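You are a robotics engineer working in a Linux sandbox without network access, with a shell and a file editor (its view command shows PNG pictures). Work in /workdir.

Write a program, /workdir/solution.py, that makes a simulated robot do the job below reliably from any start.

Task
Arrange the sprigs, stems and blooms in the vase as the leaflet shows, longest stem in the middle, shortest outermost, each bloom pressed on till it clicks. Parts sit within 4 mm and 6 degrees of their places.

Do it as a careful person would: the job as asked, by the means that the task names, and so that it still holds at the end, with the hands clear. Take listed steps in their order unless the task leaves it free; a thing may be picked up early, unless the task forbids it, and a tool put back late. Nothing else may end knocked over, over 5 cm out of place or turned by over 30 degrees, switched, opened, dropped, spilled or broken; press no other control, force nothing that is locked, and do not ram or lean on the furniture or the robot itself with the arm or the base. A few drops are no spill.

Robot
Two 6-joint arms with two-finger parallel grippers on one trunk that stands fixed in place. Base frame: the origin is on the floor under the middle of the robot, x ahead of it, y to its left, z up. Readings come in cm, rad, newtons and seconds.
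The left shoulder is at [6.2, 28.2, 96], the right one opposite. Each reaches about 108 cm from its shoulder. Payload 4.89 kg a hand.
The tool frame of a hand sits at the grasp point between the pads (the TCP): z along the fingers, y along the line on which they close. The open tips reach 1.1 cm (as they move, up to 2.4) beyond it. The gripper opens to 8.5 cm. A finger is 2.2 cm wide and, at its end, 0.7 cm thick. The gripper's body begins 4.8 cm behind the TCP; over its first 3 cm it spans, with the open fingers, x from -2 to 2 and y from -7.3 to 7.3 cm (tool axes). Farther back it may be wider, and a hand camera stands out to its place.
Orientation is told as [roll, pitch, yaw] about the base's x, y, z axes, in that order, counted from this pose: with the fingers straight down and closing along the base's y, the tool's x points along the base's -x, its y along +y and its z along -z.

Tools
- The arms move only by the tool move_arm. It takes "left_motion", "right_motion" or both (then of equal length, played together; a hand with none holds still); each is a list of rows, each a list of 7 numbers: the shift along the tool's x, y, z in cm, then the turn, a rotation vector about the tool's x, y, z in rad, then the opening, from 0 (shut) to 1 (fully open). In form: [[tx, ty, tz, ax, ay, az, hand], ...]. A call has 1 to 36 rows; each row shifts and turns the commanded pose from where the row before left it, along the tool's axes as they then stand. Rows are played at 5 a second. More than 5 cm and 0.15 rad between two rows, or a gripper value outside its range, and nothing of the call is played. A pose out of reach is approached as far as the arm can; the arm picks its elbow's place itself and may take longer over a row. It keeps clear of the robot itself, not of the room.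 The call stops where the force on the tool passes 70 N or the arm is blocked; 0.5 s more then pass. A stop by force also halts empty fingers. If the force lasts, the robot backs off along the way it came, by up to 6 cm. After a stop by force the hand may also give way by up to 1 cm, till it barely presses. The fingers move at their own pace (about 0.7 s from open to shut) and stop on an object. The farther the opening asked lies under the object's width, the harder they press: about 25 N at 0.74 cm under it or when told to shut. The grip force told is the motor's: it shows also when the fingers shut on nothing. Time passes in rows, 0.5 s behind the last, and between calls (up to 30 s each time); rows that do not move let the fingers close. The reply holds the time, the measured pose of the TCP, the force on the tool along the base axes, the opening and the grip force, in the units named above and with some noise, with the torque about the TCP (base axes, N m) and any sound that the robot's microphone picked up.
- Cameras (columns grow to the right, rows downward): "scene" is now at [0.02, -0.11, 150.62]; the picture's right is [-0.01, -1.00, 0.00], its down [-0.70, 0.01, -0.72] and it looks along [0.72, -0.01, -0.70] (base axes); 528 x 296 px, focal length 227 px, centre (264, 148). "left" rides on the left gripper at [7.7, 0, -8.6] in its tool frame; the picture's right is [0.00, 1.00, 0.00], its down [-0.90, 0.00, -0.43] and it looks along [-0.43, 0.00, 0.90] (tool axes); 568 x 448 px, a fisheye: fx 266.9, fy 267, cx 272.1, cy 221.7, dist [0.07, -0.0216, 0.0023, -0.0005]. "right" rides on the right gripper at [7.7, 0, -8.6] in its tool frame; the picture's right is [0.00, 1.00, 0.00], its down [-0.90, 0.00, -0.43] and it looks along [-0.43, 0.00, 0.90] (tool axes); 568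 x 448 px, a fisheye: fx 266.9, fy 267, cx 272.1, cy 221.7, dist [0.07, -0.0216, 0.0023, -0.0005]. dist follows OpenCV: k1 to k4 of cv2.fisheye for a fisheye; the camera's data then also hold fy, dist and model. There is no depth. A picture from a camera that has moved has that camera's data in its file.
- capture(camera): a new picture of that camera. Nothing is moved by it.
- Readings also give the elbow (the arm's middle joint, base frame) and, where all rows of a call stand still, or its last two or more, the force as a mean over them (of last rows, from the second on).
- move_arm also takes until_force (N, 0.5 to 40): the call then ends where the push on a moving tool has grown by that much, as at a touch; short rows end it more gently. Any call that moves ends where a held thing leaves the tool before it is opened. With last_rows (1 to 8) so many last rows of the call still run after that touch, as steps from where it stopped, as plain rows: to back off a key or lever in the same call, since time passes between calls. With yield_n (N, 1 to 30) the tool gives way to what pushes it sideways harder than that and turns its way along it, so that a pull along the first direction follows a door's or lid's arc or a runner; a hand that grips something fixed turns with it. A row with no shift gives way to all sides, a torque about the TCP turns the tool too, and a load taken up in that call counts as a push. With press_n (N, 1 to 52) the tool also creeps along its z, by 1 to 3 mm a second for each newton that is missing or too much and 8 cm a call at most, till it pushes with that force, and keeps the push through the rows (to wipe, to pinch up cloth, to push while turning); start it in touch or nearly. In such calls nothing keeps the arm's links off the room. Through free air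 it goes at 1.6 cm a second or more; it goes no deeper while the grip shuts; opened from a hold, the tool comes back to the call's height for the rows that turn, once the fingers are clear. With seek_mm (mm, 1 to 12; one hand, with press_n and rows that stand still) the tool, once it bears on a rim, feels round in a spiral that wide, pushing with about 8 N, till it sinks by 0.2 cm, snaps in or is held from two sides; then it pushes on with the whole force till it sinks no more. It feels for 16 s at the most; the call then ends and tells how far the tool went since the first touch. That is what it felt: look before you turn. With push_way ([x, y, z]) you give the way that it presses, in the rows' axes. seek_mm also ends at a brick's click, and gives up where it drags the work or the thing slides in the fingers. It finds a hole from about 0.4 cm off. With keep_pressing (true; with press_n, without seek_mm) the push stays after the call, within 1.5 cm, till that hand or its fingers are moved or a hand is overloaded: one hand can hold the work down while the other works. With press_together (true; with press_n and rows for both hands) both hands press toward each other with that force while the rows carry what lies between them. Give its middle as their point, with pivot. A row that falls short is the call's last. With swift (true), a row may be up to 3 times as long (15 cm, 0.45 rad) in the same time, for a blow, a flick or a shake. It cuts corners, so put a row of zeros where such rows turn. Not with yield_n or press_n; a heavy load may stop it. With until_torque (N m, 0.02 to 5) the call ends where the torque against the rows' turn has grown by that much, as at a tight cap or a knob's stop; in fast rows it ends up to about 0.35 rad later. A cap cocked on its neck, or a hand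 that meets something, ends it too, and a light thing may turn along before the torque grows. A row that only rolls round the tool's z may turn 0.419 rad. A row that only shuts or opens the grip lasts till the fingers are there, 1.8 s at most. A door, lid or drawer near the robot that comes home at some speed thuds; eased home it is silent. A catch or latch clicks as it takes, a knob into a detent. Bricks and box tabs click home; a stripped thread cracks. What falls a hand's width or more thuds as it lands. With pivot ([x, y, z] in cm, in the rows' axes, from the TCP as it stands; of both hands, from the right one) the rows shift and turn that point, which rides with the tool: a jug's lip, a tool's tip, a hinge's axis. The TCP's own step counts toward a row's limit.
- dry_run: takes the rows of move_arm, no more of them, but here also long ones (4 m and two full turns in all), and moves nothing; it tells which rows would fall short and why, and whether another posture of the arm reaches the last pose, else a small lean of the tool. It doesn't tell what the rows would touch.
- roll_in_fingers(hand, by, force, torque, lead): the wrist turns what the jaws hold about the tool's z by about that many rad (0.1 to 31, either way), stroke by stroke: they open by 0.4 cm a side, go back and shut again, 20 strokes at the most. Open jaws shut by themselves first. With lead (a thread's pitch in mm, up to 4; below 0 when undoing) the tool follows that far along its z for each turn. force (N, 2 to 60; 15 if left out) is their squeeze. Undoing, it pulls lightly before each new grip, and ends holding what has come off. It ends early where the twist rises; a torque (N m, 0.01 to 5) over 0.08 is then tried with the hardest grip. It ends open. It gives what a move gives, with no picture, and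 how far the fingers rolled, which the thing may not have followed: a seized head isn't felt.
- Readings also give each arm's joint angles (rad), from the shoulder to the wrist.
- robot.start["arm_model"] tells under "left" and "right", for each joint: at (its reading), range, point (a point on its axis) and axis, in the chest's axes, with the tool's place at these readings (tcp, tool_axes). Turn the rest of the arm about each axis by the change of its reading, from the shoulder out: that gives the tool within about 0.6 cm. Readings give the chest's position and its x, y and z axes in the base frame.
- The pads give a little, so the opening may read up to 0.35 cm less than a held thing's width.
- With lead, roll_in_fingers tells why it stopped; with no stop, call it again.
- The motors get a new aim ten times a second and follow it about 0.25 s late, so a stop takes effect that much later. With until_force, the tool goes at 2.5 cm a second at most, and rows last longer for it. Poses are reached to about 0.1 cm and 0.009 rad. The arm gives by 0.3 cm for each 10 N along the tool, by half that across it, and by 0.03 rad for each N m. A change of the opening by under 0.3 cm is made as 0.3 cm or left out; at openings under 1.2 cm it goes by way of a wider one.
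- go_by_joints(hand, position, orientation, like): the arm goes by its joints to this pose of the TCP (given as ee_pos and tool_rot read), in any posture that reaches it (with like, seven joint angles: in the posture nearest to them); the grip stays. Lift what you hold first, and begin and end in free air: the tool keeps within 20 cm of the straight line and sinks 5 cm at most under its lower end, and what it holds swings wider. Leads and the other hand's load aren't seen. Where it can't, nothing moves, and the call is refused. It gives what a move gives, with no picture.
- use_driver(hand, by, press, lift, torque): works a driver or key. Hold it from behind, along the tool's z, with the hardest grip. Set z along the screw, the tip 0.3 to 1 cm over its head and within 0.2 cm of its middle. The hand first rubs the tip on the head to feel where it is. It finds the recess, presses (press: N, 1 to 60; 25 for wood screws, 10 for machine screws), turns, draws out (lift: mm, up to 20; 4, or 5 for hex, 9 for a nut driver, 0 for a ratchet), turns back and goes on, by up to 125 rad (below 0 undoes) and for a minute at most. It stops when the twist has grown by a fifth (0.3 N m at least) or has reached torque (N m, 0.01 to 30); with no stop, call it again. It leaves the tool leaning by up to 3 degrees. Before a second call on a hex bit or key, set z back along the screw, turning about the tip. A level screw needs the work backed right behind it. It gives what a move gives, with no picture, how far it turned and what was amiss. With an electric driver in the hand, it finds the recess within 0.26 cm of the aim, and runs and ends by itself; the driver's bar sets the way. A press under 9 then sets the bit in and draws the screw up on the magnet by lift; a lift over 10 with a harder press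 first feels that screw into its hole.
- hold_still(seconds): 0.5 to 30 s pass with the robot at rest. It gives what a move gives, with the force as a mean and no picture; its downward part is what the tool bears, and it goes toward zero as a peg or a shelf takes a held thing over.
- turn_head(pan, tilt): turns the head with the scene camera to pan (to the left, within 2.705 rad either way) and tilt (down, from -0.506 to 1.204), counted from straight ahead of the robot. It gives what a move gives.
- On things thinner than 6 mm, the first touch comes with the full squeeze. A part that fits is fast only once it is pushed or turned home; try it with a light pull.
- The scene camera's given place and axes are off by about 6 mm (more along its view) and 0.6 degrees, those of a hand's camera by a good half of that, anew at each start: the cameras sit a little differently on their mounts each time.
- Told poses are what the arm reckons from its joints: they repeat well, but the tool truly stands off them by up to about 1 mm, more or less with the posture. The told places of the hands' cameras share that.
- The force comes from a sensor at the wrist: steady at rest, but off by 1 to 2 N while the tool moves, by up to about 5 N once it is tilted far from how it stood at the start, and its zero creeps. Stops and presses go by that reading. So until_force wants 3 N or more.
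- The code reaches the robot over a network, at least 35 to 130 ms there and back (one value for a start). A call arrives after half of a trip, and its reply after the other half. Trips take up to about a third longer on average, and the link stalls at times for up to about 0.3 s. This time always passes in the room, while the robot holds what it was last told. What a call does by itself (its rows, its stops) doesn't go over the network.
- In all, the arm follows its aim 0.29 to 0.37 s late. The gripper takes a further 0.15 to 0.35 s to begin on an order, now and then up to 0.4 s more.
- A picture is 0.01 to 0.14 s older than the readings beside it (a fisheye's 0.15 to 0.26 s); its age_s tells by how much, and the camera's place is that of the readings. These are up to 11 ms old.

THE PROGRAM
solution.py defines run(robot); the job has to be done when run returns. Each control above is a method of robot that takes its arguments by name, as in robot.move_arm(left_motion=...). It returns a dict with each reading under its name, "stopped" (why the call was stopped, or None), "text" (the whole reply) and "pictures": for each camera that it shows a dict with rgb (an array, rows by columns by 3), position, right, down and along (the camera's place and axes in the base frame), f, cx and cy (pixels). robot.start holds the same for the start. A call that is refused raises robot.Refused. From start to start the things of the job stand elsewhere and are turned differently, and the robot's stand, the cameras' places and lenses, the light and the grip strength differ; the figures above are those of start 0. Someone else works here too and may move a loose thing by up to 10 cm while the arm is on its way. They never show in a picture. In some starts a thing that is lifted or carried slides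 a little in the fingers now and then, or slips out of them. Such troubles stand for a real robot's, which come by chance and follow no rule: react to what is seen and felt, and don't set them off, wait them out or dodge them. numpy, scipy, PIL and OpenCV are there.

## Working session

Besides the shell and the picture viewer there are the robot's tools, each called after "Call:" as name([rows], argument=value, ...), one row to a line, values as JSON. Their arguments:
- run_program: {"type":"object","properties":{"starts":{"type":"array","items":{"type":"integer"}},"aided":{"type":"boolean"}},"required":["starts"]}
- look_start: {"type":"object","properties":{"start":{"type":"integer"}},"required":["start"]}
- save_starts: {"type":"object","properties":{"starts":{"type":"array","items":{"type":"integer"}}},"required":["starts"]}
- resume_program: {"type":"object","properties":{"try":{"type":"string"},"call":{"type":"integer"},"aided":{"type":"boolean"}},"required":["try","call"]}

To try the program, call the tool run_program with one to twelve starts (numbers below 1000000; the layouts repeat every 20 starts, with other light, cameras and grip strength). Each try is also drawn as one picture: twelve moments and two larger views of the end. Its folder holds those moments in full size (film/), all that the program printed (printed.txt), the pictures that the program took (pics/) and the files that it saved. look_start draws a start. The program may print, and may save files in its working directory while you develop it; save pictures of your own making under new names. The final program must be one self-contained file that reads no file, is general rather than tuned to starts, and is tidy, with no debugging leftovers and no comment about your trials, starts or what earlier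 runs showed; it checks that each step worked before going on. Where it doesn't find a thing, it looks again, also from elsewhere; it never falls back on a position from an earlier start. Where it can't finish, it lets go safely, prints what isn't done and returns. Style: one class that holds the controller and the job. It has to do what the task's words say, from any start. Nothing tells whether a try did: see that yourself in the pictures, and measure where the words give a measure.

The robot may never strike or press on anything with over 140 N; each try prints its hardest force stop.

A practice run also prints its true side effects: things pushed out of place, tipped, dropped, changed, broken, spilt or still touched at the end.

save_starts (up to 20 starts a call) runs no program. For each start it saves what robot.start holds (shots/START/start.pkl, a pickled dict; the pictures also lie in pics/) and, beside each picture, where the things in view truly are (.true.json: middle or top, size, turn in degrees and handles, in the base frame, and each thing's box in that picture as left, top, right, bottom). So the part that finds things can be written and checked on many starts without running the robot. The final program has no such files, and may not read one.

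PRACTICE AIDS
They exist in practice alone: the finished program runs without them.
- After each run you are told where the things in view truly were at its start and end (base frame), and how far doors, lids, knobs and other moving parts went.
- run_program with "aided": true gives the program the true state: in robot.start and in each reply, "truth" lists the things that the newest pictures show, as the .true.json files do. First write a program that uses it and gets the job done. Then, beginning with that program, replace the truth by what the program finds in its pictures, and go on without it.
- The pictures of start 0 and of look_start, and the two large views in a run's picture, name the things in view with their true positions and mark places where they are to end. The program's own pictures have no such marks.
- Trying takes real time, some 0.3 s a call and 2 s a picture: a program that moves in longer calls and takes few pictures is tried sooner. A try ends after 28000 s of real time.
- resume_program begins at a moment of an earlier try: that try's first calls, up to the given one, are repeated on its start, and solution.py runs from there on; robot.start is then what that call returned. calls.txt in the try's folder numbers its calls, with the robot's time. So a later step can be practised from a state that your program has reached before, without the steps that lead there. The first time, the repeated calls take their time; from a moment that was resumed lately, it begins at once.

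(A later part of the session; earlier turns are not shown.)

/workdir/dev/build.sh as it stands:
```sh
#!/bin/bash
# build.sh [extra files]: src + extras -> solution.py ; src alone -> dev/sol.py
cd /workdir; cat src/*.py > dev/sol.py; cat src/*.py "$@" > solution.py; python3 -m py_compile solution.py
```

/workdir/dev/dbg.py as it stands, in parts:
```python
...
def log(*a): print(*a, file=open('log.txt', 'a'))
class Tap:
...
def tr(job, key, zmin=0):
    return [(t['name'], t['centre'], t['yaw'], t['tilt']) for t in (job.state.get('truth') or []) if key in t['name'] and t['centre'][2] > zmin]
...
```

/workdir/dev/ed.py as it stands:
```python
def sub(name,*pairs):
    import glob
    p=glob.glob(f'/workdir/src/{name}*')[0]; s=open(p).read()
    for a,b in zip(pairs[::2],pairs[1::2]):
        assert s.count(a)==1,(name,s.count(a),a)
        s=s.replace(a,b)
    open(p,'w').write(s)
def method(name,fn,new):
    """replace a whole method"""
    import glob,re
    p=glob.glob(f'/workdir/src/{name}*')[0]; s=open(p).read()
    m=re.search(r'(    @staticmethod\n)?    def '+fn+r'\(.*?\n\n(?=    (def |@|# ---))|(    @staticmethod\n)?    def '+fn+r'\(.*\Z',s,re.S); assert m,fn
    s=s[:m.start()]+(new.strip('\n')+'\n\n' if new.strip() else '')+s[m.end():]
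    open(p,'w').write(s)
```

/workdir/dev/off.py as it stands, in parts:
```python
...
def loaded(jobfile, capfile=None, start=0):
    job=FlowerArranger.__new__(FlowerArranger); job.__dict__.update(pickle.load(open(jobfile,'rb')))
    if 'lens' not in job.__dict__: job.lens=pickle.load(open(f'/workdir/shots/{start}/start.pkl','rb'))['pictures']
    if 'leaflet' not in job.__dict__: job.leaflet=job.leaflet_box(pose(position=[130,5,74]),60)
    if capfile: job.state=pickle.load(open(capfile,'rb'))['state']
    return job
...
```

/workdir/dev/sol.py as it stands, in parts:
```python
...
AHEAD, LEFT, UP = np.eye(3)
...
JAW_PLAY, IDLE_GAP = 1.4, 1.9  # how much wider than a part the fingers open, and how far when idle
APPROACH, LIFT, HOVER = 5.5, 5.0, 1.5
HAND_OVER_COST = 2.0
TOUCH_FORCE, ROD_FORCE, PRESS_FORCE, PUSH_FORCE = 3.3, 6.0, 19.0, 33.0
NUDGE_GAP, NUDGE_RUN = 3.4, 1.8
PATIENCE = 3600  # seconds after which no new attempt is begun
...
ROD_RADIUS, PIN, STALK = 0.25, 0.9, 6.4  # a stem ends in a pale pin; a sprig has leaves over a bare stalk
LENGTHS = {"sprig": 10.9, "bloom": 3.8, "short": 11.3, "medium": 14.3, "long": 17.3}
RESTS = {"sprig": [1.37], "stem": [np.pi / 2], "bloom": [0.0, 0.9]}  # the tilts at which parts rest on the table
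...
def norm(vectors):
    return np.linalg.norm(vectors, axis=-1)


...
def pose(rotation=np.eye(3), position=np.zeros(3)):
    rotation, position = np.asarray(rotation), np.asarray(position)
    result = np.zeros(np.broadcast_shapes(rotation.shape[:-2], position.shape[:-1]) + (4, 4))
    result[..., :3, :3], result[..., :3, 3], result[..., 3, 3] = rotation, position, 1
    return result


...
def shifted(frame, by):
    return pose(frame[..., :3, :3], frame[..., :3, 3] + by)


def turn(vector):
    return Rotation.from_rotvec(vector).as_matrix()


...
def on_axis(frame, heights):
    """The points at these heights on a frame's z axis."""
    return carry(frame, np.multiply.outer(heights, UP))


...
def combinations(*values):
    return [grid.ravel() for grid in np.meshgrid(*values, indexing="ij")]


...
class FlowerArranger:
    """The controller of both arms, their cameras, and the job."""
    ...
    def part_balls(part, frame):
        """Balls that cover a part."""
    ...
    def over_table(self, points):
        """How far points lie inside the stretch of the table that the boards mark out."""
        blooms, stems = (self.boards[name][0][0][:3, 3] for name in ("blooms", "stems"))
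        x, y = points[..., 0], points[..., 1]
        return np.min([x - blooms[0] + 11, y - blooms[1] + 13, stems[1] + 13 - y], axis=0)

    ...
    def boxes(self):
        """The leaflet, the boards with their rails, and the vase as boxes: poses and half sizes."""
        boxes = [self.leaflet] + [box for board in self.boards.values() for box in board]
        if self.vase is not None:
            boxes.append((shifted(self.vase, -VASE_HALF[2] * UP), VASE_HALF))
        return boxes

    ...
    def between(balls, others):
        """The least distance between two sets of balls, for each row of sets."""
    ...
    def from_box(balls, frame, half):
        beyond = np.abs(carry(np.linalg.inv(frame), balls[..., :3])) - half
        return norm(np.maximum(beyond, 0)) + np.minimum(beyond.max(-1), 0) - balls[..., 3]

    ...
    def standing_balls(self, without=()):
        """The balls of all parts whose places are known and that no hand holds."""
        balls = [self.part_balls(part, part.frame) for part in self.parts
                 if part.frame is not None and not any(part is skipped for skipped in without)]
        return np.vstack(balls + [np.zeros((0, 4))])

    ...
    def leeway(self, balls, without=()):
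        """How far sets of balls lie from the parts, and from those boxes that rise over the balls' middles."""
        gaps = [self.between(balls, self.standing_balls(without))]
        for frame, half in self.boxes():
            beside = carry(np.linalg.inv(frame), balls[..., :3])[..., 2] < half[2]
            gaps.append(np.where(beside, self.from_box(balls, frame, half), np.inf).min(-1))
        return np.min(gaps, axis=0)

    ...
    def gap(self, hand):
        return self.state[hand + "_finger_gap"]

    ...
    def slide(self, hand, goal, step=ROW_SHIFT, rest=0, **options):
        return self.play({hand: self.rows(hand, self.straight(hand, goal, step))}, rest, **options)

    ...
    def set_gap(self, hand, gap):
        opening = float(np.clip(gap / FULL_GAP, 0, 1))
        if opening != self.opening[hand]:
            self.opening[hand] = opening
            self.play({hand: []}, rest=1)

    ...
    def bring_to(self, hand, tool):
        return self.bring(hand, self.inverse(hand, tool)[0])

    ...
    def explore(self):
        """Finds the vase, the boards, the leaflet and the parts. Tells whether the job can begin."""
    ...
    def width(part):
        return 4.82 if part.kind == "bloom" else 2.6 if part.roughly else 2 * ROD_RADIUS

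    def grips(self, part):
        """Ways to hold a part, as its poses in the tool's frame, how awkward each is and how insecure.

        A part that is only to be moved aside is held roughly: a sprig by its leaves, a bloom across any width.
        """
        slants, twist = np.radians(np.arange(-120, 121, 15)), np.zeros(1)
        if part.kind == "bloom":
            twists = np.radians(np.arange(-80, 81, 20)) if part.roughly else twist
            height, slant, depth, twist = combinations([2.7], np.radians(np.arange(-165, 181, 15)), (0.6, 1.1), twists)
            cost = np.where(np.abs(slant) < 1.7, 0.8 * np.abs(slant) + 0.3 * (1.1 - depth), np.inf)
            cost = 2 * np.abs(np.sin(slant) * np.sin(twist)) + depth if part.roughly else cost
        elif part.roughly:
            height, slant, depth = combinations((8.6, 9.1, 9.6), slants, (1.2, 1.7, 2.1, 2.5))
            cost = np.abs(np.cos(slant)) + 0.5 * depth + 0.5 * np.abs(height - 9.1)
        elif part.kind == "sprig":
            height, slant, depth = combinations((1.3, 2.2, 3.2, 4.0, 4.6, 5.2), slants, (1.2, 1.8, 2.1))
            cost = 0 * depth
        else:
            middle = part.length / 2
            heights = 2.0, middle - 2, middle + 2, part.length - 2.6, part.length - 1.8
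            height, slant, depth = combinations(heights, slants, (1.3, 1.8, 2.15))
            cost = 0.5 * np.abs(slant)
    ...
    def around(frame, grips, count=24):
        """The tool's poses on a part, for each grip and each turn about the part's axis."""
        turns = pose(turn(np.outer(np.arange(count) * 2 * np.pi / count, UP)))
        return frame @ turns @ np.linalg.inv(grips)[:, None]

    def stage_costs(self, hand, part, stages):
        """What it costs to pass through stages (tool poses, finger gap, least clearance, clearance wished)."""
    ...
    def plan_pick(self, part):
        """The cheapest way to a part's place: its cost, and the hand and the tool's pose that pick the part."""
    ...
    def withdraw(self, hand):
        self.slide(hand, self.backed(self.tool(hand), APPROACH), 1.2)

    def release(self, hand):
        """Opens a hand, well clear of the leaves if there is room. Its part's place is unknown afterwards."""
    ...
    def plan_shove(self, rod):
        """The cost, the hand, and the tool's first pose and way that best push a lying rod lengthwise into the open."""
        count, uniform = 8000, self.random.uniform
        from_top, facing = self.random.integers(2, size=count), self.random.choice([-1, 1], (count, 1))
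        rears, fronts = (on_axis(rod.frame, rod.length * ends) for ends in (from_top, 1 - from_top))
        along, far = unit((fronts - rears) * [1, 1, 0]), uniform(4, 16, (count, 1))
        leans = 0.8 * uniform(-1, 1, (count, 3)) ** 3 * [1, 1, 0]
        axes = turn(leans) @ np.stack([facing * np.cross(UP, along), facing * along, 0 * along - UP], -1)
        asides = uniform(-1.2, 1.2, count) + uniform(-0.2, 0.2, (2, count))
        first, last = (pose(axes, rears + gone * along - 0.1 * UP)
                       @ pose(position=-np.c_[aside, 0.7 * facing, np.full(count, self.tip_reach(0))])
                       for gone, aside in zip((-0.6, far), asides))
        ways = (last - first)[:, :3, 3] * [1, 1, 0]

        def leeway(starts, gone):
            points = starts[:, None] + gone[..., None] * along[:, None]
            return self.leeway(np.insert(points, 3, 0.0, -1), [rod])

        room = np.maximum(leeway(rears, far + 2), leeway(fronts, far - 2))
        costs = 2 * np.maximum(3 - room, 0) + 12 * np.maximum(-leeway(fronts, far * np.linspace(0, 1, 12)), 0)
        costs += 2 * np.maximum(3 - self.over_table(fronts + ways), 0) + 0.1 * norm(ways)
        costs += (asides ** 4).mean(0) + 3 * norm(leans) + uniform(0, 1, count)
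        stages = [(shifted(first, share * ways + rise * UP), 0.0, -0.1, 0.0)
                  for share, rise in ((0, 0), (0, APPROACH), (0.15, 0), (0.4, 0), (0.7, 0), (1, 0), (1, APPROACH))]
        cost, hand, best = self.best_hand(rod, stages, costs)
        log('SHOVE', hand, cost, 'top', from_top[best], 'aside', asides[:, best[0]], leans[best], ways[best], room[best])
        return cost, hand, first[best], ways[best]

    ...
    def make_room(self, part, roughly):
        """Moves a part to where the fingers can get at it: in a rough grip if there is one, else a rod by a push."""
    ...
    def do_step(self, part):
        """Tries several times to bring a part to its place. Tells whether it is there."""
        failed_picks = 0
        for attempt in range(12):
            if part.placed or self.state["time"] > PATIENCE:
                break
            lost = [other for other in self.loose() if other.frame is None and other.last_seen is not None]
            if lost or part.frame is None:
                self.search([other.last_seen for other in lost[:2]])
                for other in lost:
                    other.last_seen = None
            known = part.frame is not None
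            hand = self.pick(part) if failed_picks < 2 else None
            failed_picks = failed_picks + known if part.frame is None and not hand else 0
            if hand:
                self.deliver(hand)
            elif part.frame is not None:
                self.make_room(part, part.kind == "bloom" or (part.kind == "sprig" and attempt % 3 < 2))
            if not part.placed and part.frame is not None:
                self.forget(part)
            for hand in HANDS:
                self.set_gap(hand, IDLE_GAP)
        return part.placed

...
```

```bash
cd /workdir && grep -E "^X|^PLAN|^LAY|LOST|moved|thud|until_force|FINISH" runs/032_start88/log.txt | cut -c1-235 | head -70
```

```text
PLAN orange [100.6    3.21  74.2 ] [ 0.12 -0.74  0.67] inf left [100.77   1.73  75.71] [ 0.27 -0.84  0.48]
PLAN orange [100.6    3.21  74.2 ] [ 0.12 -0.74  0.67] 3.3297074406314664 right [100.26   0.68  76.68] [ 0.61  0.5  -0.62]
11 move t 1175.4 {'right_motion': 6, 'until_force': 7} | r [100.23, 0.66, 76.67] [-0.127, 0.902, -2.611] F[0.5, 0.0, 0.6] gap 6.24 0.0  
X held 3.89 [ 0.36  0.61 -0.71] [ 0.12 -0.74  0.67] [('orange bloom', [100.8, 1.9, 80.6], 63.0, 54)]
LAY 301 [(np.float64(3.2), array([79.21,  0.4 ])), (np.float64(3.6), array([79.64,  0.68])), (np.float64(3.2), array([77.16,  0.02])), (np.float64(3.6), array([79.8 ,  0.82])), (np.float64(3.4), array([79.94,  0.98])), (np.float64(3.7)
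16 move t 1206.3 {'right_motion': 13, 'until_force': 4} | r [77.21, 0.0, 77.43] [-0.101, -0.057, 1.576] F[-0.6, 0.4, 1.9] gap 3.89 25.8 stopped in row 13 (right hand): the force on the tool changed by as much as was asked; the commande
PLAN orange [79.73  1.37 74.31] [-0.49  0.58  0.66] 1.835210087702601 right [78.45  2.69 77.16] [-0.02  0.22 -0.98]
30 move t 1237.6 {'right_motion': 6, 'until_force': 7} | r [78.42, 2.72, 77.16] [-0.113, -0.195, 2.197] F[0.0, 0.0, 1.0] gap 6.24 0.0  
X held 4.83 [-0.87 -0.   -0.5 ] [-0.49  0.58  0.66] [('orange bloom', [78.8, 2.4, 80.6], -20.0, 50)]
LAY 281 [(np.float64(3.3), array([79.37,  0.59])), (np.float64(3.3), array([77.19,  0.36])), (np.float64(3.5), array([77.55,  1.11])), (np.float64(4.0), array([81.59,  0.67])), (np.float64(3.5), array([80.08,  0.99])), (np.float64(3.6)
34 move t 1262.5 {'right_motion': 13, 'until_force': 4} | r [79.33, 0.55, 77.14] [0.1, -0.15, -0.159] F[0.5, -0.2, 1.3] gap 4.83 26.4 stopped in row 13 (right hand): the force on the tool changed by as much as was asked; the commanded 
X found 0.25 [ 0.71 -0.24  0.67 77.41  1.21 74.17]
PLAN orange [77.41  1.21 74.17] [ 0.71 -0.24  0.67] 1.6803161859533557 right [79.34  0.55 76.57] [-0.04  0.04 -1.  ]
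47 move t 1293.7 {'right_motion': 6, 'until_force': 7} | r [79.32, 0.59, 76.55] [0.054, 0.026, 0.394] F[-0.2, 0.1, 1.3] gap 6.24 0.0  
X held 4.24 [-0.54 -0.45 -0.71] [ 0.71 -0.24  0.67] [('orange bloom', [78.6, 0.9, 80.6], -141.0, 54)]
LAY 215 [(np.float64(3.1), array([80.12,  0.5 ])), (np.float64(3.0), array([78.22, -0.09])), (np.float64(3.2), array([81.15,  0.57])), (np.float64(3.9), array([78.04,  1.15])), (np.float64(3.4), array([79.95,  0.47])), (np.float64(3.4)
51 move t 1314.7 {'right_motion': 12, 'until_force': 4} | r [78.2, -0.08, 76.6] [0.075, 0.085, -0.017] F[0.0, 0.1, 2.5] gap 4.24 27.0 stopped in row 12 (right hand): the force on the tool changed by as much as was asked; the commanded 
X found 0.45 [ 0.53 -0.51  0.68 76.66  1.63 74.17]
PLAN orange [76.66  1.63 74.17] [ 0.53 -0.51  0.68] 1.6957370206977613 left [78.11  0.23 76.59] [-0.02  0.04 -1.  ]
65 move t 1348.8 {'left_motion': 6, 'until_force': 7} | l [78.13, 0.23, 76.61] [0.035, 0.028, -0.054] F[-0.7, -0.1, 0.1] gap 6.21 0.1  
X held 4.21 [-0.54 -0.45 -0.71] [ 0.53 -0.51  0.68] [('orange bloom', [77.6, 0.8, 80.6], -168.0, 53)]
LAY 178 [(np.float64(3.0), array([79.02,  0.73])), (np.float64(3.2), array([79.27,  0.  ])), (np.float64(3.3), array([78.54,  0.35])), (np.float64(3.3), array([81.67,  0.52])), (np.float64(3.4), array([79.66,  0.37])), (np.float64(3.5)
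69 move t 1370.5 {'left_motion': 13, 'until_force': 4} | l [79.12, 0.7, 76.82] [0.22, -0.056, 0.138] F[0.0, -0.2, 1.2] gap 4.21 26.2 stopped in row 13 (left hand): the force on the tool changed by as much as was asked; the commanded po
X found 0.65 [-0.59 -0.42  0.69 76.99  2.85 74.17]
PLAN orange [76.99  2.85 74.17] [-0.59 -0.42  0.69] 2.2041531224435706 left [75.4   1.71 76.64] [ 0.02  0.01 -1.  ]
84 move t 1407.2 {'left_motion': 6, 'until_force': 7} | l [75.39, 1.73, 76.65] [0.023, -0.007, -0.768] F[-0.3, -0.3, 1.6] gap 6.24 0.0  
X held 4.21 [ 0.13 -0.7  -0.71] [-0.59 -0.42  0.69] [('orange bloom', [75.8, 2.0, 80.7], -107.0, 48)]
LAY 166 [(np.float64(3.2), array([77.55,  0.46])), (np.float64(2.9), array([77.22,  0.06])), (np.float64(3.1), array([78.85,  1.38])), (np.float64(3.3), array([80.54,  1.03])), (np.float64(3.1), array([81.53,  0.24])), (np.float64(3.3)
88 move t 1429.0 {'left_motion': 13, 'until_force': 4} | l [77.2, 0.15, 76.55] [0.096, -0.014, -0.36] F[0.7, -1.2, 0.4] gap 4.21 26.8 stopped in row 13 (left hand): the force on the tool changed by as much as was asked; the commanded p
X found 0.35 [-0.28 -0.7   0.66 78.25  1.99 74.25]
PLAN orange [78.25  1.99 74.25] [-0.28 -0.7   0.66] 1.7107944979666843 right [77.47  0.07 76.63] [ 0.05  0.05 -1.  ]
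102 move t 1464.0 {'right_motion': 6, 'until_force': 7} | r [77.42, 0.01, 76.63] [0.021, -0.066, 0.531] F[0.2, -0.4, 1.2] gap 6.24 0.0  
X held 4.48 [ 0.55 -0.45 -0.71] [-0.28 -0.7   0.66] [('orange bloom', [77.8, 0.7, 80.6], -89.0, 51)]
LAY 224 [(np.float64(2.7), array([77.36,  1.22])), (np.float64(2.8), array([79.4 , -0.07])), (np.float64(3.4), array([82.02,  0.84])), (np.float64(3.3), array([79.37,  1.19])), (np.float64(3.2), array([83.65,  0.77])), (np.float64(3.4)
106 move t 1485.2 {'right_motion': 13, 'until_force': 4} | r [77.33, 1.24, 76.64] [0.075, -0.089, 0.318] F[-0.1, 0.3, 1.8] gap 4.48 26.5 stopped in row 13 (right hand): the force on the tool changed by as much as was asked; the command
X found 0.55 [-0.39 -0.61  0.69 78.5   3.15 74.15]
PLAN orange [78.5   3.15 74.15] [-0.39 -0.61  0.69] 2.203025952102468 right [77.49  1.47 76.62] [-0.08  0.08 -0.99]
119 move t 1512.3 {'right_motion': 6, 'until_force': 7} | r [77.49, 1.37, 76.64] [0.047, -0.103, 1.937] F[-0.9, -0.2, 1.3] gap 6.24 0.1  
X held 4.13 [ 0.35  0.61 -0.71] [-0.39 -0.61  0.69] [('orange bloom', [77.8, 2.0, 80.5], -99.0, 51)]
LAY 253 [(np.float64(3.7), array([77.86,  0.62])), (np.float64(3.6), array([80.6 ,  0.41])), (np.float64(3.5), array([78.71,  0.95])), (np.float64(3.4), array([77.7, -0.2])), (np.float64(3.9), array([79.03,  0.69])), (np.float64(3.1), 
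123 move t 1535.1 {'right_motion': 13, 'until_force': 4} | r [78.9, 0.03, 76.59] [-0.044, -0.143, 1.747] F[-0.5, -0.1, 0.9] gap 0.68 1.1 stopped in row 13 (right hand): the held thing left the tool; the commanded pose is now the measur
X found 0.7 [ 0.42  0.63  0.66 81.34  2.7  74.28]
PLAN orange [81.34  2.7  74.28] [0.42 0.63 0.66] 7.403986978818743 right [82.45  3.85 77.01] [ 0.02  0.49 -0.87]
136 move t 1563.7 {'right_motion': 6, 'until_force': 7} | r [82.48, 3.71, 77.09] [0.323, 0.41, -0.922] F[-0.1, -2.7, 3.0] gap 6.32 0.3  
137 move t 1565.3 {'right_motion': 9, 'until_force': 3.3} | r [82.48, 3.72, 77.06] [0.321, 0.41, -0.922] F[-0.5, -2.7, 2.4] gap 6.29 0.0 stopped in row 6 (right hand): the force on the tool changed by as much as was asked; the commande
X held 4.16 [ 0.48  0.84 -0.26] [0.42 0.62 0.66] [('orange bloom', [82.5, 4.1, 80.5], -48.0, 50)]
LAY 262 [(np.float64(3.7), array([77.88,  0.89])), (np.float64(3.8), array([79.31, -0.58])), (np.float64(3.9), array([79.24,  1.  ])), (np.float64(3.8), array([77.14, -1.26])), (np.float64(3.7), array([80.09, -0.67])), (np.float64(3.8)
141 move t 1587.5 {'right_motion': 13, 'until_force': 4} | r [80.11, -0.62, 76.95] [0.161, 0.892, -1.112] F[-0.8, 0.9, 3.4] gap 4.16 26.9 stopped in row 13 (right hand): the force on the tool changed by as much as was asked; the comman
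PLAN orange [78.14 -0.53 74.42] [0.73 0.37 0.58] 1.384332025775846 left [80.28  0.52 77.07] [-0.17 -0.04 -0.99]
155 move t 1621.3 {'left_motion': 6, 'until_force': 7} | l [80.27, 0.55, 77.11] [0.042, 0.166, 0.511] F[-0.2, -0.5, 1.0] gap 6.24 0.1  
168 move t 1651.4 {'left_motion': 19, 'until_force': 3.3} | l [82.06, 13.04, 96.86] [0.068, -0.681, -0.318] F[-1.2, 0.0, 1.5] gap 4.67 26.7 stopped in row 19 (left hand): the force on the tool changed by as much as was asked; the comma
170 move t 1656.4 {'left_motion': 16, 'until_force': 19.0} | l [82.02, 12.82, 96.58] [0.072, -0.691, -0.32] F[-2.0, -1.9, 2.7] gap 4.67 26.7 stopped in row 16 (left hand): the force on the tool changed by as much as was asked; the comm
   FINISH orange True 1.0
```

```bash
cd /workdir && cp -r src /tmp/src_032 && cat > /tmp/b3.py <<'E'
import sys; sys.path.insert(0,'/workdir/dev')
from off import *
job=loaded(sys.argv[1],'runs/031_start88/c470.pkl')
for q in job.parts: q.roughly=False
p=next(q for q in job.parts if not q.placed); rng=np.random.default_rng(int(sys.argv[2])); print(p.name,job.vase[:3,3],job.leaflet[0][:3,3])
res=[]; t0=time.time()
while time.time()-t0<480:
    az=rng.uniform(0,6.3)
    f=pose(turn(az*UP)@turn(RESTS[p.kind][0]*LEFT),[*rng.uniform([62,-30],[108,50]),0]); f[:3,3]-=f[:3,2]*p.length/2; b=job.part_balls(p,f); f[2,3]+=job.table-(b[:,2]-b[:,3]).min()-.07; b=job.part_balls(p,f)
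    p.frame=None
    if min(job.from_box(b,*bx).min() for bx in job.boxes())<-.05 or job.between(b[None],job.standing_balls())[0]<0: continue
    p.frame=f; a=job.plan_pick(p)[0]; r=s=np.inf; after=np.inf
    if not np.isfinite(a):
        if p.kind=='sprig': p.roughly=True; r=job.plan_pick(p)[0]; p.roughly=False
        if not np.isfinite(r):
            s,_,_,way=job.plan_shove(p)
            if np.isfinite(s): p.frame=shifted(f,way); after=job.plan_pick(p)[0]
    m=on_axis(f,p.length/2); res.append((m[0],m[1],np.isfinite(a),np.isfinite(min(a,r)),np.isfinite(min(a,r,s)),np.isfinite(min(a,r,after))))
    if not res[-1][-1]: print('none',m,f[:3,2],'vase',round(job.from_box(b,*job.boxes()[-1]).min(),1),'leaflet',round(job.from_box(b,*job.leaflet).min(),1),'shove',np.isfinite(s))
res=np.array(res)
for a in range(60,108,6):
    m=(res[:,0]>a)&(res[:,0]<=a+6); print(a,m.sum(),res[m,2:].mean(0))
E
(OMP_NUM_THREADS=1 python3 /tmp/b3.py runs/031_start88/job282.pkl 1 > /tmp/b3a.txt 2>&1 &); sleep 2; OMP_NUM_THREADS=1 python3 /tmp/b3.py runs/031_start85/job095.pkl 2; sleep 15; cat /tmp/b3a.txt
```

```text
sprig [74.25  1.15 80.52] [116.77  -4.56  84.54]
60 15 [1. 1. 1. 1.]
66 23 [1. 1. 1. 1.]
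72 16 [1. 1. 1. 1.]
78 9 [0.89 1.   1.   1.  ]
84 6 [0.83 1.   1.   1.  ]
90 20 [1. 1. 1. 1.]
96 18 [1. 1. 1. 1.]
102 26 [0.96 1.   1.   1.  ]
medium [82.4  11.28 80.57] [119.95  16.1   84.54]
none [105.72 -18.47  74.24] [-1.   -0.08  0.  ] vase 25.8 leaflet 10.6 shove True
none [76.34  3.87 74.24] [ 0.95 -0.3   0.  ] vase 3.2 leaflet 25.4 shove True
none [98.27 -5.74 74.24] [-0.49  0.87  0.  ] vase 6.3 leaflet 10.0 shove True
none [102.32   7.75  74.24] [ 0.65 -0.76  0.  ] vase 4.7 leaflet 1.8 shove False
none [100.44  -7.45  74.24] [-0.18 -0.98  0.  ] vase 11.7 leaflet 7.5 shove True
none [ 97.35 -13.07  74.24] [0.02 1.   0.  ] vase 13.2 leaflet 12.6 shove True
none [92.08  4.5  74.24] [-0.14 -0.99  0.  ] vase 0.2 leaflet 13.6 shove True
none [91.51  0.48 74.24] [-0.64  0.77  0.  ] vase 0.7 leaflet 13.9 shove True
none [106.69  -7.16  74.24] [-1.    0.03  0.  ] vase 15.0 leaflet -0.0 shove False
none [98.01 -9.9  74.24] [-0.24  0.97  0.  ] vase 10.1 leaflet 12.8 shove True
none [105.18 -28.19  74.24] [ 0.57 -0.82  0.  ] vase 29.9 leaflet 17.9 shove True
none [96.65 -2.97 74.24] [ 0.98 -0.21  0.  ] vase 7.5 leaflet 6.5 shove True
none [91.85 16.8  74.24] [ 0.95 -0.31  0.  ] vase 2.4 leaflet 7.8 shove True
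none [107.25 -29.78  74.24] [0.65 0.76 0.  ] vase 36.2 leaflet 17.2 shove True
none [97.81 -7.77 74.24] [0.23 0.97 0.  ] vase 10.1 leaflet 9.8 shove True
none [100.32  -1.4   74.24] [-0.35 -0.94  0.  ] vase 10.3 leaflet 5.3 shove True
none [91.42  0.72 74.24] [-0.99  0.14  0.  ] vase 5.1 leaflet 10.7 shove True
none [105.57  46.94  74.24] [-0.23  0.97  0.  ] vase 29.9 leaflet 4.8 shove True
none [101.93 -26.04  74.24] [-0.14 -0.99  0.  ] vase 27.3 leaflet 14.2 shove True
none [102.01 -14.21  74.24] [-0.92 -0.39  0.  ] vase 22.4 leaflet 4.8 shove True
none [101.37 -12.32  74.24] [ 0.88 -0.48  0.  ] vase 15.2 leaflet 8.9 shove True
none [104.11 -17.42  74.24] [0.5  0.87 0.  ] vase 23.3 leaflet 5.2 shove True
none [104.59 -29.84  74.24] [-0.94 -0.34  0.  ] vase 37.9 leaflet 20.1 shove True
none [95.13  1.56 74.24] [0.52 0.85 0.  ] vase 4.9 leaflet 8.8 shove False
none [106.29  -8.88  74.24] [-0.24  0.97  0.  ] vase 15.0 leaflet 4.5 shove False
none [103.67  42.31  74.24] [ 0.77 -0.63  0.  ] vase 28.9 leaflet 2.2 shove True
none [102.18 -19.16  74.24] [ 0.91 -0.41  0.  ] vase 22.5 leaflet 14.3 shove True
none [93.91 13.09 74.24] [-0.43  0.9   0.  ] vase 0.5 leaflet 10.7 shove False
none [93.59 -3.65 74.24] [-0.86  0.51  0.  ] vase 6.5 leaflet 10.8 shove True
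none [105.46  47.28  74.24] [-0.47  0.88  0.  ] vase 31.4 leaflet 5.4 shove True
none [99.83 -5.97 74.24] [0.44 0.9  0.  ] vase 12.2 leaflet 6.1 shove True
none [102.06   0.7   74.24] [-0.92  0.39  0.  ] vase 4.5 leaflet 1.1 shove True
none [104.79 -11.38  74.24] [-1.   -0.03  0.  ] vase 18.4 leaflet 3.8 shove False
none [104.4   44.8   74.24] [ 0.66 -0.75  0.  ] vase 30.2 leaflet 3.8 shove True
none [102.99  48.25  74.24] [ 0.32 -0.95  0.  ] vase 30.3 leaflet 6.6 shove True
none [89.75 21.21 74.24] [-0.96 -0.28  0.  ] vase 3.9 leaflet 8.1 shove True
none [99.   -7.18 74.24] [ 0.95 -0.32  0.  ] vase 10.8 leaflet 5.5 shove True
none [105.98 -23.3   74.24] [ 1.   -0.02  0.  ] vase 29.8 leaflet 16.0 shove False
none [95.97 -0.45 74.24] [-0.42  0.91  0.  ] vase 1.0 leaflet 11.4 shove True
none [104.02  47.75  74.24] [0.34 0.94 0.  ] vase 28.7 leaflet 6.9 shove True
none [102.11  -8.26  74.24] [-0.23 -0.97  0.  ] vase 13.8 leaflet 5.7 shove True
60 17 [1. 1. 1. 1.]
66 22 [1. 1. 1. 1.]
72 11 [0.91 0.91 1.   0.91]
78 2 [1. 1. 1. 1.]
84 2 [0.5 0.5 1.  0.5]
90 9 [0.11 0.11 0.78 0.11]
96 14 [0.14 0.14 1.   0.21]
102 20 [0.   0.   0.75 0.  ]
```

```bash
cd /workdir && for d in runs/0{24,25,26,31}_*; do awk -v d=$(basename $d) '/^PLAN/{if(lost){print d, "LOST", name, "at", at, "->", $0; lost=0}} /^[0-9]+ move/{last=$0} /LOST/{lost=1; name=$2; match(last,/\| [lr] \[[^]]*\]/); at=substr(last,RSTART+2,RLENGTH-2)}' $d/log.txt | cut -c1-150; done; grep -n "def strain" -B45 -A8 src/20_arms.py | head -70
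```

```text
024_start23 LOST orange at l [84.24, -2.97, 93.44] -> PLAN orange [78.72 -3.13 77.7 ] [ 0.01 -0.01 -1.  ] 5.330737746692609 right [78.74 -3.14 76.1 ] 
024_start24 LOST short at l [86.84, 38.74, 82.73] -> PLAN short [83.35 38.91 76.39] [ 1.   -0.04  0.  ] 2.781115479087145 left [86.99 38.77 77.7 ] [ 0
024_start24 LOST medium at l [87.04, 34.2, 82.78] -> PLAN medium [81.95 32.74 76.48] [ 0.99  0.13 -0.  ] 2.616190163385399 left [87.39 33.46 77.73] [-
024_start28 LOST medium at l [89.08, 26.02, 82.85] -> PLAN medium [81.45 43.11 76.44] [ 0.99  0.14 -0.  ] 2.9059059456807805 left [86.55 43.85 77.74] 
024_start33 LOST medium at l [77.57, 44.94, 82.57] -> PLAN medium [72.33 45.24 76.4 ] [ 1.   -0.06  0.  ] 3.0334003282078386 left [81.46 44.71 77.72] 
024_start33 LOST medium at l [76.59, 26.99, 82.67] -> PLAN medium [71.95 28.85 76.33] [ 0.98 -0.21  0.  ] 2.920644212422736 left [76.99 27.8  77.66] [
024_start34 LOST sprig at l [76.8, 33.15, 100.77] -> PLAN sprig [89.93  4.92 74.33] [-0.83 -0.54  0.1 ] 3.131159170052457 left [85.35  1.95 76.64] [ 0
025_start40 LOST sprig at r [85.72, -12.47, 85.44] -> PLAN sprig [ 97.88 -18.06  74.33] [-0.97  0.19  0.17] 1.73165631264916 right [ 93.27 -17.14  76.
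025_start52 LOST medium at l [80.11, 30.02, 82.75] -> PLAN medium [76.6  48.37 76.41] [ 1.   -0.09  0.  ] 3.2623982149849606 left [81.73 47.92 77.71] 
025_start54 LOST sprig at l [77.35, 6.22, 100.66] -> PLAN sprig [69.61  4.07 74.3 ] [0.99 0.08 0.12] inf left [70.22  5.16 74.38] [ 0.57 -0.82  0.06]
026_start61 LOST short at l [94.12, 16.5, 88.96] -> PLAN short [87.89 26.02 74.51] [0.91 0.41 0.  ] 7.793776122380269 left [89.83 26.58 76.64] [-0.05 
026_start62 LOST short at l [84.3, 36.56, 82.74] -> PLAN short [80.51 37.29 76.42] [ 0.98 -0.19 -0.  ] 2.8728008960097915 left [88.35 35.75 77.65] [-0
031_start83 LOST medium at l [89.15, 28.0, 82.71] -> PLAN medium [84.18 27.79 76.41] [ 1.    0.02 -0.  ] 3.368799936167946 left [89.34 27.89 77.69] [-
031_start84 LOST medium at l [84.59, 51.79, 97.19] -> PLAN medium [80.33 50.43 76.37] [0.99 0.1  0.  ] 2.748954586321777 left [89.43 51.39 77.71] [ 0.
031_start84 LOST long at l [87.26, 43.03, 85.32] -> PLAN long [79.64 42.32 77.11] [ 1.    0.02 -0.05] 2.7661502284734403 left [90.34 42.55 77.9 ] [-0.
031_start88 LOST orange at l [82.69, 7.15, 97.38] -> PLAN orange [100.59   3.19  74.44] [ 0.1  -0.73  0.68] inf left [100.88   1.75  75.98] [-0.02 -0.
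031_start93 LOST short at l [77.18, 40.41, 82.81] -> PLAN short [73.12 31.65 76.49] [ 1.   -0.05  0.  ] 2.4084338977930746 left [76.77 31.45 77.79] [ 
031_start93 LOST medium at l [77.44, 44.86, 82.79] -> PLAN medium [71.38 27.26 76.46] [ 1.   -0.05  0.  ] 2.8740082354888195 left [76.53 26.99 77.76] 
031_start93 LOST medium at l [79.9, 45.3, 101.28] -> PLAN medium [79.18 46.34 75.34] [ 0.84  0.53 -0.08] 6.172440396080962 left [87.05 51.28 76.76] [-
031_start97 LOST short at l [92.68, 35.35, 82.73] -> PLAN short [89.02 35.52 76.92] [ 1.    0.02 -0.06] 2.803248481700995 left [92.73 35.59 78.01] [-0
9-
10-        def leaning(by):
11-            return np.sin(by) * out + np.cos(by) * UP
12-
13-        elbow = SHOULDER + UPPER_ARM * leaning(q[1])
14-        wrist = elbow + FOREARM * leaning(q[1] + q[2])
15-        pitch = q[1] + q[2] - q[3]
16-        link = leaning(pitch + np.pi / 2)
17-        knee = wrist + WRIST_SIDE * side
18-        z = np.cos(q[4]) * side - np.sin(q[4]) * leaning(pitch)
19-        x = -np.cos(q[5]) * link - np.sin(q[5]) * np.cross(z, link)
20-        tool = pose(np.stack([x, np.cross(z, x), z], -1), knee + WRIST_AHEAD * link + TOOL * z)
21-        balls = [(elbow + (wrist - elbow) * t, 6.5 - 1.5 * t) for t in np.linspace(0, 1, 9)]
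22-        balls += [(elbow + 13.8 * side, 8.0), (wrist + 6 * side, 4.8), (knee, 5.0),
23-                  (knee - 3.5 * link, 4.8), (knee + 5 * link, 4.6)]
24-        links = np.stack([np.c_[centre, np.full(len(centre), radius)] for centre, radius in balls], 1)
25-        if hand == "left":
26-            mirror = np.array([1.0, -1.0, 1.0, 1.0])
27-            return tool * mirror * mirror[:, None], links * mirror
28-        return tool, links
29-
30-    @staticmethod
31-    def inverse(hand, tools):
32-        """The joint angles for each pose of the tool, NaN where it is out of reach."""
33-        tools = np.reshape(tools, (-1, 4, 4))
34-        if hand == "left":
35-            mirror = np.array([1.0, -1.0, 1.0, 1.0])
36-            tools = tools * mirror * mirror[:, None]
37-        x, z = tools[:, :3, 0], tools[:, :3, 2]
38-        centre = tools[:, :3, 3] - TOOL * z - SHOULDER
39-        with np.errstate(invalid="ignore"):
40-            base = np.arctan2(centre[:, 1], centre[:, 0]) - np.arcsin(WRIST_SIDE / np.hypot(*centre[:, :2].T))
41-            out = np.c_[np.cos(base), np.sin(base), 0 * base]
42-            pitch = np.arctan2(-(z * out).sum(1), -z[:, 2])
43-            link = np.cos(pitch)[:, None] * out - np.sin(pitch)[:, None] * UP
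44-            wrist = centre - WRIST_AHEAD * link
45-            far, high = (wrist * out).sum(1), wrist[:, 2]
46-            elbow = np.arccos((far ** 2 + high ** 2 - UPPER_ARM ** 2 - FOREARM ** 2) / (2 * UPPER_ARM * FOREARM))
47-            lift = np.arctan2(far, high) - np.arctan2(FOREARM * np.sin(elbow), UPPER_ARM + FOREARM * np.cos(elbow))
48-            roll = np.arctan2((x * np.cross(link, z)).sum(1), -(x * link).sum(1))
49-            joints = np.c_[base, lift, elbow, lift + elbow - pitch, angle(z, np.cross(UP, out)), roll]
50-            joints[~np.all((joints > JOINT_LOW) & (joints < JOINT_HIGH), axis=1)] = np.nan
51-        return joints
52-
53-    @staticmethod
54:    def strain(joints):
55-        """How far postures are from an easy one."""
56-        return np.abs(joints - PARKED) @ [0, 0, 0.1, 0.3, 0.3, 0.15]
57-
58-    @staticmethod
59-    def tip_reach(gap):
60-        """How far the finger tips lie beyond the TCP."""
61-        return np.sqrt(5.72 ** 2 - (gap / 2 - 0.55) ** 2) - 3.32
62-
```

```bash
cd /workdir && cat > /tmp/e4.py <<'E'
import sys; sys.path.insert(0,'/workdir/dev')
from ed import *
sub('70','''        A part that is only to be moved aside is held roughly: a sprig by its leaves, a bloom across any width.
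''','''        A part that is only to be moved aside is held roughly: a bloom across any width, a sprig by its leaves,
        and a stem between the corners of the finger tips.
''','''        elif part.roughly:
            height, slant, depth = combinations((8.6, 9.1, 9.6), slants, (1.2, 1.7, 2.1, 2.5))
''','''        elif part.roughly and part.kind == "stem":
            leans = np.radians(np.arange(-60, 61, 7.5))
            height, lean = combinations(np.linspace(3, part.length - 3, 5), leans)
            slant, depth = np.pi / 2 + lean, 2.35 + (1.1 * np.abs(np.sin(lean)) - ROD_RADIUS) / np.cos(lean)
            cost = np.abs(lean) + 0.2 * np.abs(height - part.length / 2)
        elif part.roughly:
            height, slant, depth = combinations((8.6, 9.1, 9.6), slants, (1.2, 1.7, 2.1, 2.5))
''','''            height, lean = combinations(np.linspace(3, part.length - 3, 5), leans)
            slant, depth = np.pi / 2 + lean,''','''            height, lean, side = combinations(np.linspace(3, part.length - 3, 5), leans, (-1, 1))
            slant, depth = side * np.pi / 2 + lean,''',
'''4.82 if part.kind == "bloom" else 2.6 if part.roughly else''','''4.82 if part.kind == "bloom" else 2.6 if part.roughly and part.kind == "sprig" else''')
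sub('80','''        costs += 2 * np.maximum(3 - self.over_table(fronts + ways), 0) + 0.1 * norm(ways)
''','''        costs += 2 * np.maximum(3 - self.over_table(fronts + ways), 0) + 0.1 * norm(ways)
        costs += 0.5 * np.maximum(((rears + fronts) / 2 + ways)[:, 0] - HANDY, 0)
''','''                self.make_room(part, part.kind == "bloom" or (part.kind == "sprig" and attempt % 3 < 2))
''','''                self.make_room(part, part.kind == "bloom" or attempt % 3 < 2)
''')
sub('00','''HAND_OVER_COST = 2.0
''','''HAND_OVER_COST = 2.0
HANDY = 88.0  # how far ahead the fingers reach straight down with ease
''')
E
python3 /tmp/e4.py; sed -i "s/if p.kind=='sprig': p.roughly=True/p.roughly=True/; s/time.time()-t0<480/time.time()-t0<400/; s/rng.uniform(\[62,-30\],\[108,50\])/rng.uniform([78,-30],[108,50])/; s/range(60,108,6)/range(78,108,6)/" /tmp/b3.py
(OMP_NUM_THREADS=1 python3 /tmp/b3.py runs/031_start88/job282.pkl 1 > /tmp/b3a.txt 2>&1 &); sleep 2; OMP_NUM_THREADS=1 python3 /tmp/b3.py runs/031_start85/job149.pkl 2; sleep 15; cat /tmp/b3a.txt
```

```text
short [74.37  1.01 80.47] [116.77  -4.56  84.54]
none [107.02  24.65  74.24] [-0.66 -0.75  0.  ] vase 24.1 leaflet 4.1 shove True
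none [104.53  24.38  74.24] [0.29 0.96 0.  ] vase 22.9 leaflet 2.7 shove True
none [107.3   19.17  74.24] [0.95 0.33 0.  ] vase 21.4 leaflet 1.1 shove True
none [104.43  43.65  74.24] [ 0. -1.  0.] vase 37.3 leaflet 21.7 shove True
78 2 [0.5 1.  1.  1. ]
84 5 [1. 1. 1. 1.]
90 17 [0.71 1.   1.   1.  ]
96 11 [0.09 1.   1.   1.  ]
102 14 [0.   0.71 1.   0.71]
medium [82.4  11.28 80.57] [119.95  16.1   84.54]
none [87.35  3.87 74.24] [ 0.95 -0.3   0.  ] vase 1.4 leaflet 14.6 shove True
none [101.65  -5.74  74.24] [-0.49  0.87  0.  ] vase 8.4 leaflet 7.1 shove True
none [99.74 13.3  74.24] [ 0.97 -0.22  0.  ] vase 0.9 leaflet 0.4 shove False
none [101.06 -13.07  74.24] [0.02 1.   0.  ] vase 15.2 leaflet 9.0 shove True
none [85.87  3.7  74.24] [1.   0.04 0.  ] vase 1.9 leaflet 15.3 shove True
none [98.81 11.72 74.24] [-0.7  -0.72  0.  ] vase 1.8 leaflet 2.2 shove True
none [97.25  0.48 74.24] [-0.64  0.77  0.  ] vase 0.8 leaflet 8.3 shove True
none [101.48  -9.9   74.24] [-0.24  0.97  0.  ] vase 12.0 leaflet 9.5 shove True
none [90.73 16.06 74.24] [-1. -0.  0.] vase 0.8 leaflet 8.2 shove True
none [106.41  46.94  74.24] [-0.23  0.97  0.  ] vase 30.3 leaflet 4.6 shove True
none [104.04 -26.04  74.24] [-0.14 -0.99  0.  ] vase 28.2 leaflet 13.2 shove True
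none [106.89  -8.88  74.24] [-0.24  0.97  0.  ] vase 15.5 leaflet 4.0 shove False
none [98.26  3.73 74.24] [ 0.27 -0.96  0.  ] vase 3.7 leaflet 9.4 shove True
none [100.     2.63  74.24] [ 0.77 -0.64  0.  ] vase 2.4 leaflet 4.1 shove False
none [99.59 15.99 74.24] [-0.44 -0.9   0.  ] vase 3.9 leaflet 2.2 shove True
none [94.27 -0.54 74.24] [-0.64  0.77  0.  ] vase 1.3 leaflet 11.4 shove True
none [86.9  16.36 74.24] [-0.99  0.14  0.  ] vase 1.5 leaflet 12.2 shove True
none [104.73  48.25  74.24] [ 0.32 -0.95  0.  ] vase 31.1 leaflet 6.3 shove True
none [100.15  -0.45  74.24] [-0.42  0.91  0.  ] vase 5.1 leaflet 7.2 shove True
none [96.74 16.56 74.24] [-0.96 -0.28  0.  ] vase 0.3 leaflet 2.2 shove False
none [107.18  43.06  74.24] [0.55 0.83 0.  ] vase 25.6 leaflet 2.7 shove True
none [106.98   1.75  74.24] [-0.09  1.    0.  ] vase 13.8 leaflet 1.1 shove False
none [105.66   3.18  74.24] [ 0.05 -1.    0.  ] vase 12.5 leaflet 1.9 shove False
none [103.86  -0.35  74.24] [ 0.62 -0.78  0.  ] vase 7.5 leaflet 2.1 shove False
78 5 [0.6 1.  1.  1. ]
84 4 [0.25 0.25 1.   0.25]
90 10 [0.1 0.8 1.  0.8]
96 36 [0.06 0.69 0.92 0.69]
102 37 [0.   0.78 0.89 0.78]
```

```bash
cd /workdir && cat > dev/t6.py <<'E'

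def run(robot):
    t0 = _tm.time(); tap = Tap(robot); job = tap.job = FlowerArranger(tap); job.explore()
    part = job.parts[7]; rounds = []; lay = job.lay_down
    for other in job.parts[3:5] + job.parts[8:9]: other.name = 'x' + other.name; LENGTHS[other.name] = other.length
    def lay2(hand):
        log('X held', job.gap(hand), part.in_hand[:3, 2:].T.ravel(), [t for t in tr(job, 'medium') if t[1][2] > 77]); lay(hand)
    job.lay_down = lay2
    def deliver(hand):
        rounds.append(1); log('X PICKED', job.gap(hand))
        if len(rounds) > 3: lay(hand); part.placed = True; return
        n = 4000; u = job.random.uniform; x = (98, 101, 103)[len(rounds) - 1]
        tilts = np.pi / 2 + u(-.8, .8, n)
        frames = pose(turn(np.outer(u(-.7, .7, n) + np.pi * job.random.integers(2, size=n), UP)) @ turn(np.outer(tilts, LEFT)), u([x, 5, 0], [x + 1, 35, 0], (n, 3)))
        frames[:, :3, 3] -= frames[:, :3, 2] * part.length / 2
        balls = job.part_balls(part, frames); frames[:, 2, 3] += job.table + .4 - (balls[..., 2] - balls[..., 3]).min(1)
        balls[..., 2] = job.table + .4; ok = job.leeway(balls) > 2; frames, tilts = frames[ok], tilts[ok]
        tools = job.around(frames[:, None], part.in_hand[None])
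        costs = 10 * np.abs(tilts - np.pi / 2)[:, None] + job.stage_costs(hand, part, [(shifted(tools, r * UP), 1.9, 0.1, 0.4) for r in (0, LIFT)])
        at = np.unravel_index(costs.argmin(), costs.shape); tool = tools[at]; log('X far', costs.min(), tilts[at[0]], on_axis(frames[at[0]], 7))
        job.bring_to(hand, shifted(tool, LIFT * UP)); job.slide(hand, tool, 0.5, until_force=4)
        job.release(hand); job.withdraw(hand); job.set_gap(hand, IDLE_GAP)
    job.deliver = deliver
    job.do_step(part)
    print('real', round(_tm.time() - t0), 'sim', job.state['time'], len(rounds), part.placed)
E
dev/build.sh dev/dbg.py dev/t6.py
```

```text
(no output)
```

Call:
run_program(starts=[85,93], aided=true)

```text
start 85: the program ran to its end; ended at 385 s after 128 calls; force stops 0; side effects: none; picture: runs/033_start85/film.png
truly, at the start (base frame, cm): blue and white vase middle [74.3, 1.0, 77.2], turned -165.0 degrees; short flower stem middle [83.8, 29.2, 76.4], turned -102.0 degrees; medium flower stem middle [86.5, 42.4, 76.4], turned -102.0 degrees; long flower stem middle [84.7, 33.6, 76.4], turned -102.0 degrees; medium flower stem middle [82.9, 24.8, 76.4], turned -102.0 degrees; short flower stem middle [85.6, 38.0, 76.4], turned -102.0 degrees; leaf sprig middle [90.5, -12.7, 75.2], turned 94.0 degrees; leaf sprig middle [78.0, -25.5, 75.6], turned 72.0 degrees; leaf sprig middle [85.5, -31.4, 80.3], turned -130.0 degrees; pink bloom middle [77.0, -27.5, 76.8], turned 180.0 degrees; yellow bloom middle [65.3, -14.7, 75.6], turned -143.0 degrees; orange bloom middle [76.3, -12.9, 76.4], turned 30.0 degrees; purple bloom middle [68.5, -36.1, 75.9], turned 126.0 degrees; red bloom middle [68.3, -23.0, 76.4], turned 173.0 degrees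; bloom board middle [77.5, -23.5, 75.5], turned -90.0 degrees; stem board middle [84.7, 33.6, 75.2], turned -102.0 degrees
truly, at the end (base frame, cm): blue and white vase middle [74.3, 1.0, 77.2], turned -165.0 degrees; short flower stem middle [83.8, 29.2, 76.4], turned -102.0 degrees; medium flower stem middle [79.4, 12.6, 74.3], turned -86.0 degrees; long flower stem middle [84.7, 33.6, 76.4], turned -102.0 degrees; medium flower stem middle [82.9, 24.8, 76.4], turned -102.0 degrees; short flower stem middle [85.6, 38.0, 76.4], turned -102.0 degrees; leaf sprig middle [90.5, -12.7, 75.2], turned 94.0 degrees; leaf sprig middle [78.0, -25.5, 75.6], turned 72.0 degrees; leaf sprig middle [85.5, -31.4, 80.3], turned -130.0 degrees; pink bloom middle [77.0, -27.5, 76.8], turned 180.0 degrees; yellow bloom middle [65.3, -14.7, 75.6], turned -143.0 degrees; orange bloom middle [76.3, -12.9, 76.4], turned 30.0 degrees; purple bloom middle [68.5, -36.1, 75.9], turned 126.0 degrees; red bloom middle [68.3, -23.0, 76.4], turned 173.0 degrees; stem board middle [84.7, 33.6, 75.2], turned -102.0 degrees; bloom board middle [77.5, -23.5, 75.5], turned -90.0 degrees
real 837 sim 384.6 4 True

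start 93: the program ran to its end; ended at 318 s after 111 calls; force stops 0; side effects: none; picture: runs/033_start93/film.png
truly, at the start (base frame, cm): blue and white vase middle [72.8, 5.2, 77.2], turned 171.0 degrees; short flower stem middle [78.7, 31.4, 76.4], turned -93.0 degrees; medium flower stem middle [79.4, 44.9, 76.4], turned -93.0 degrees; long flower stem middle [78.9, 35.9, 76.4], turned -93.0 degrees; medium flower stem middle [78.4, 27.0, 76.4], turned -93.0 degrees; short flower stem middle [79.1, 40.4, 76.4], turned -93.0 degrees; leaf sprig middle [94.3, -9.0, 75.2], turned 139.0 degrees; leaf sprig middle [85.2, -24.0, 80.4], turned -154.0 degrees; leaf sprig middle [85.8, -31.8, 80.3], turned -129.0 degrees; pink bloom middle [77.2, -28.1, 76.8], turned -179.0 degrees; yellow bloom middle [77.9, -10.9, 75.9], turned -177.0 degrees; orange bloom middle [70.4, -14.0, 76.8], turned -108.0 degrees; purple bloom middle [67.3, -37.9, 75.5], turned -113.0 degrees; red bloom middle [67.2, -29.2, 76.8], turned -2.0 degrees; bloom board middle [77.7, -24.1, 75.5], turned -89.0 degrees
truly, at the end (base frame, cm): blue and white vase middle [72.8, 5.2, 77.2], turned 171.0 degrees; short flower stem middle [78.7, 31.4, 76.4], turned -93.0 degrees; medium flower stem middle [79.4, 44.9, 76.4], turned -93.0 degrees; long flower stem middle [78.9, 35.9, 76.4], turned -93.0 degrees; medium flower stem middle [79.0, 17.1, 74.3], turned -94.0 degrees; short flower stem middle [79.1, 40.4, 76.4], turned -93.0 degrees; leaf sprig middle [94.3, -9.0, 75.2], turned 139.0 degrees; leaf sprig middle [85.2, -24.0, 80.4], turned -154.0 degrees; leaf sprig middle [85.8, -31.8, 80.3], turned -129.0 degrees; pink bloom middle [77.2, -28.1, 76.8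], turned -179.0 degrees; yellow bloom middle [77.9, -10.9, 75.9], turned -177.0 degrees; orange bloom middle [70.4, -14.0, 76.8], turned -108.0 degrees; purple bloom middle [67.3, -37.9, 75.5], turned -113.0 degrees; red bloom middle [67.2, -29.2, 76.8], turned -2.0 degrees; stem board middle [78.9, 35.9, 75.2], turned -93.0 degrees; flower leaflet middle [113.7, 12.1, 87.3], turned -92.0 degrees
real 670 sim 317.8 4 True
```

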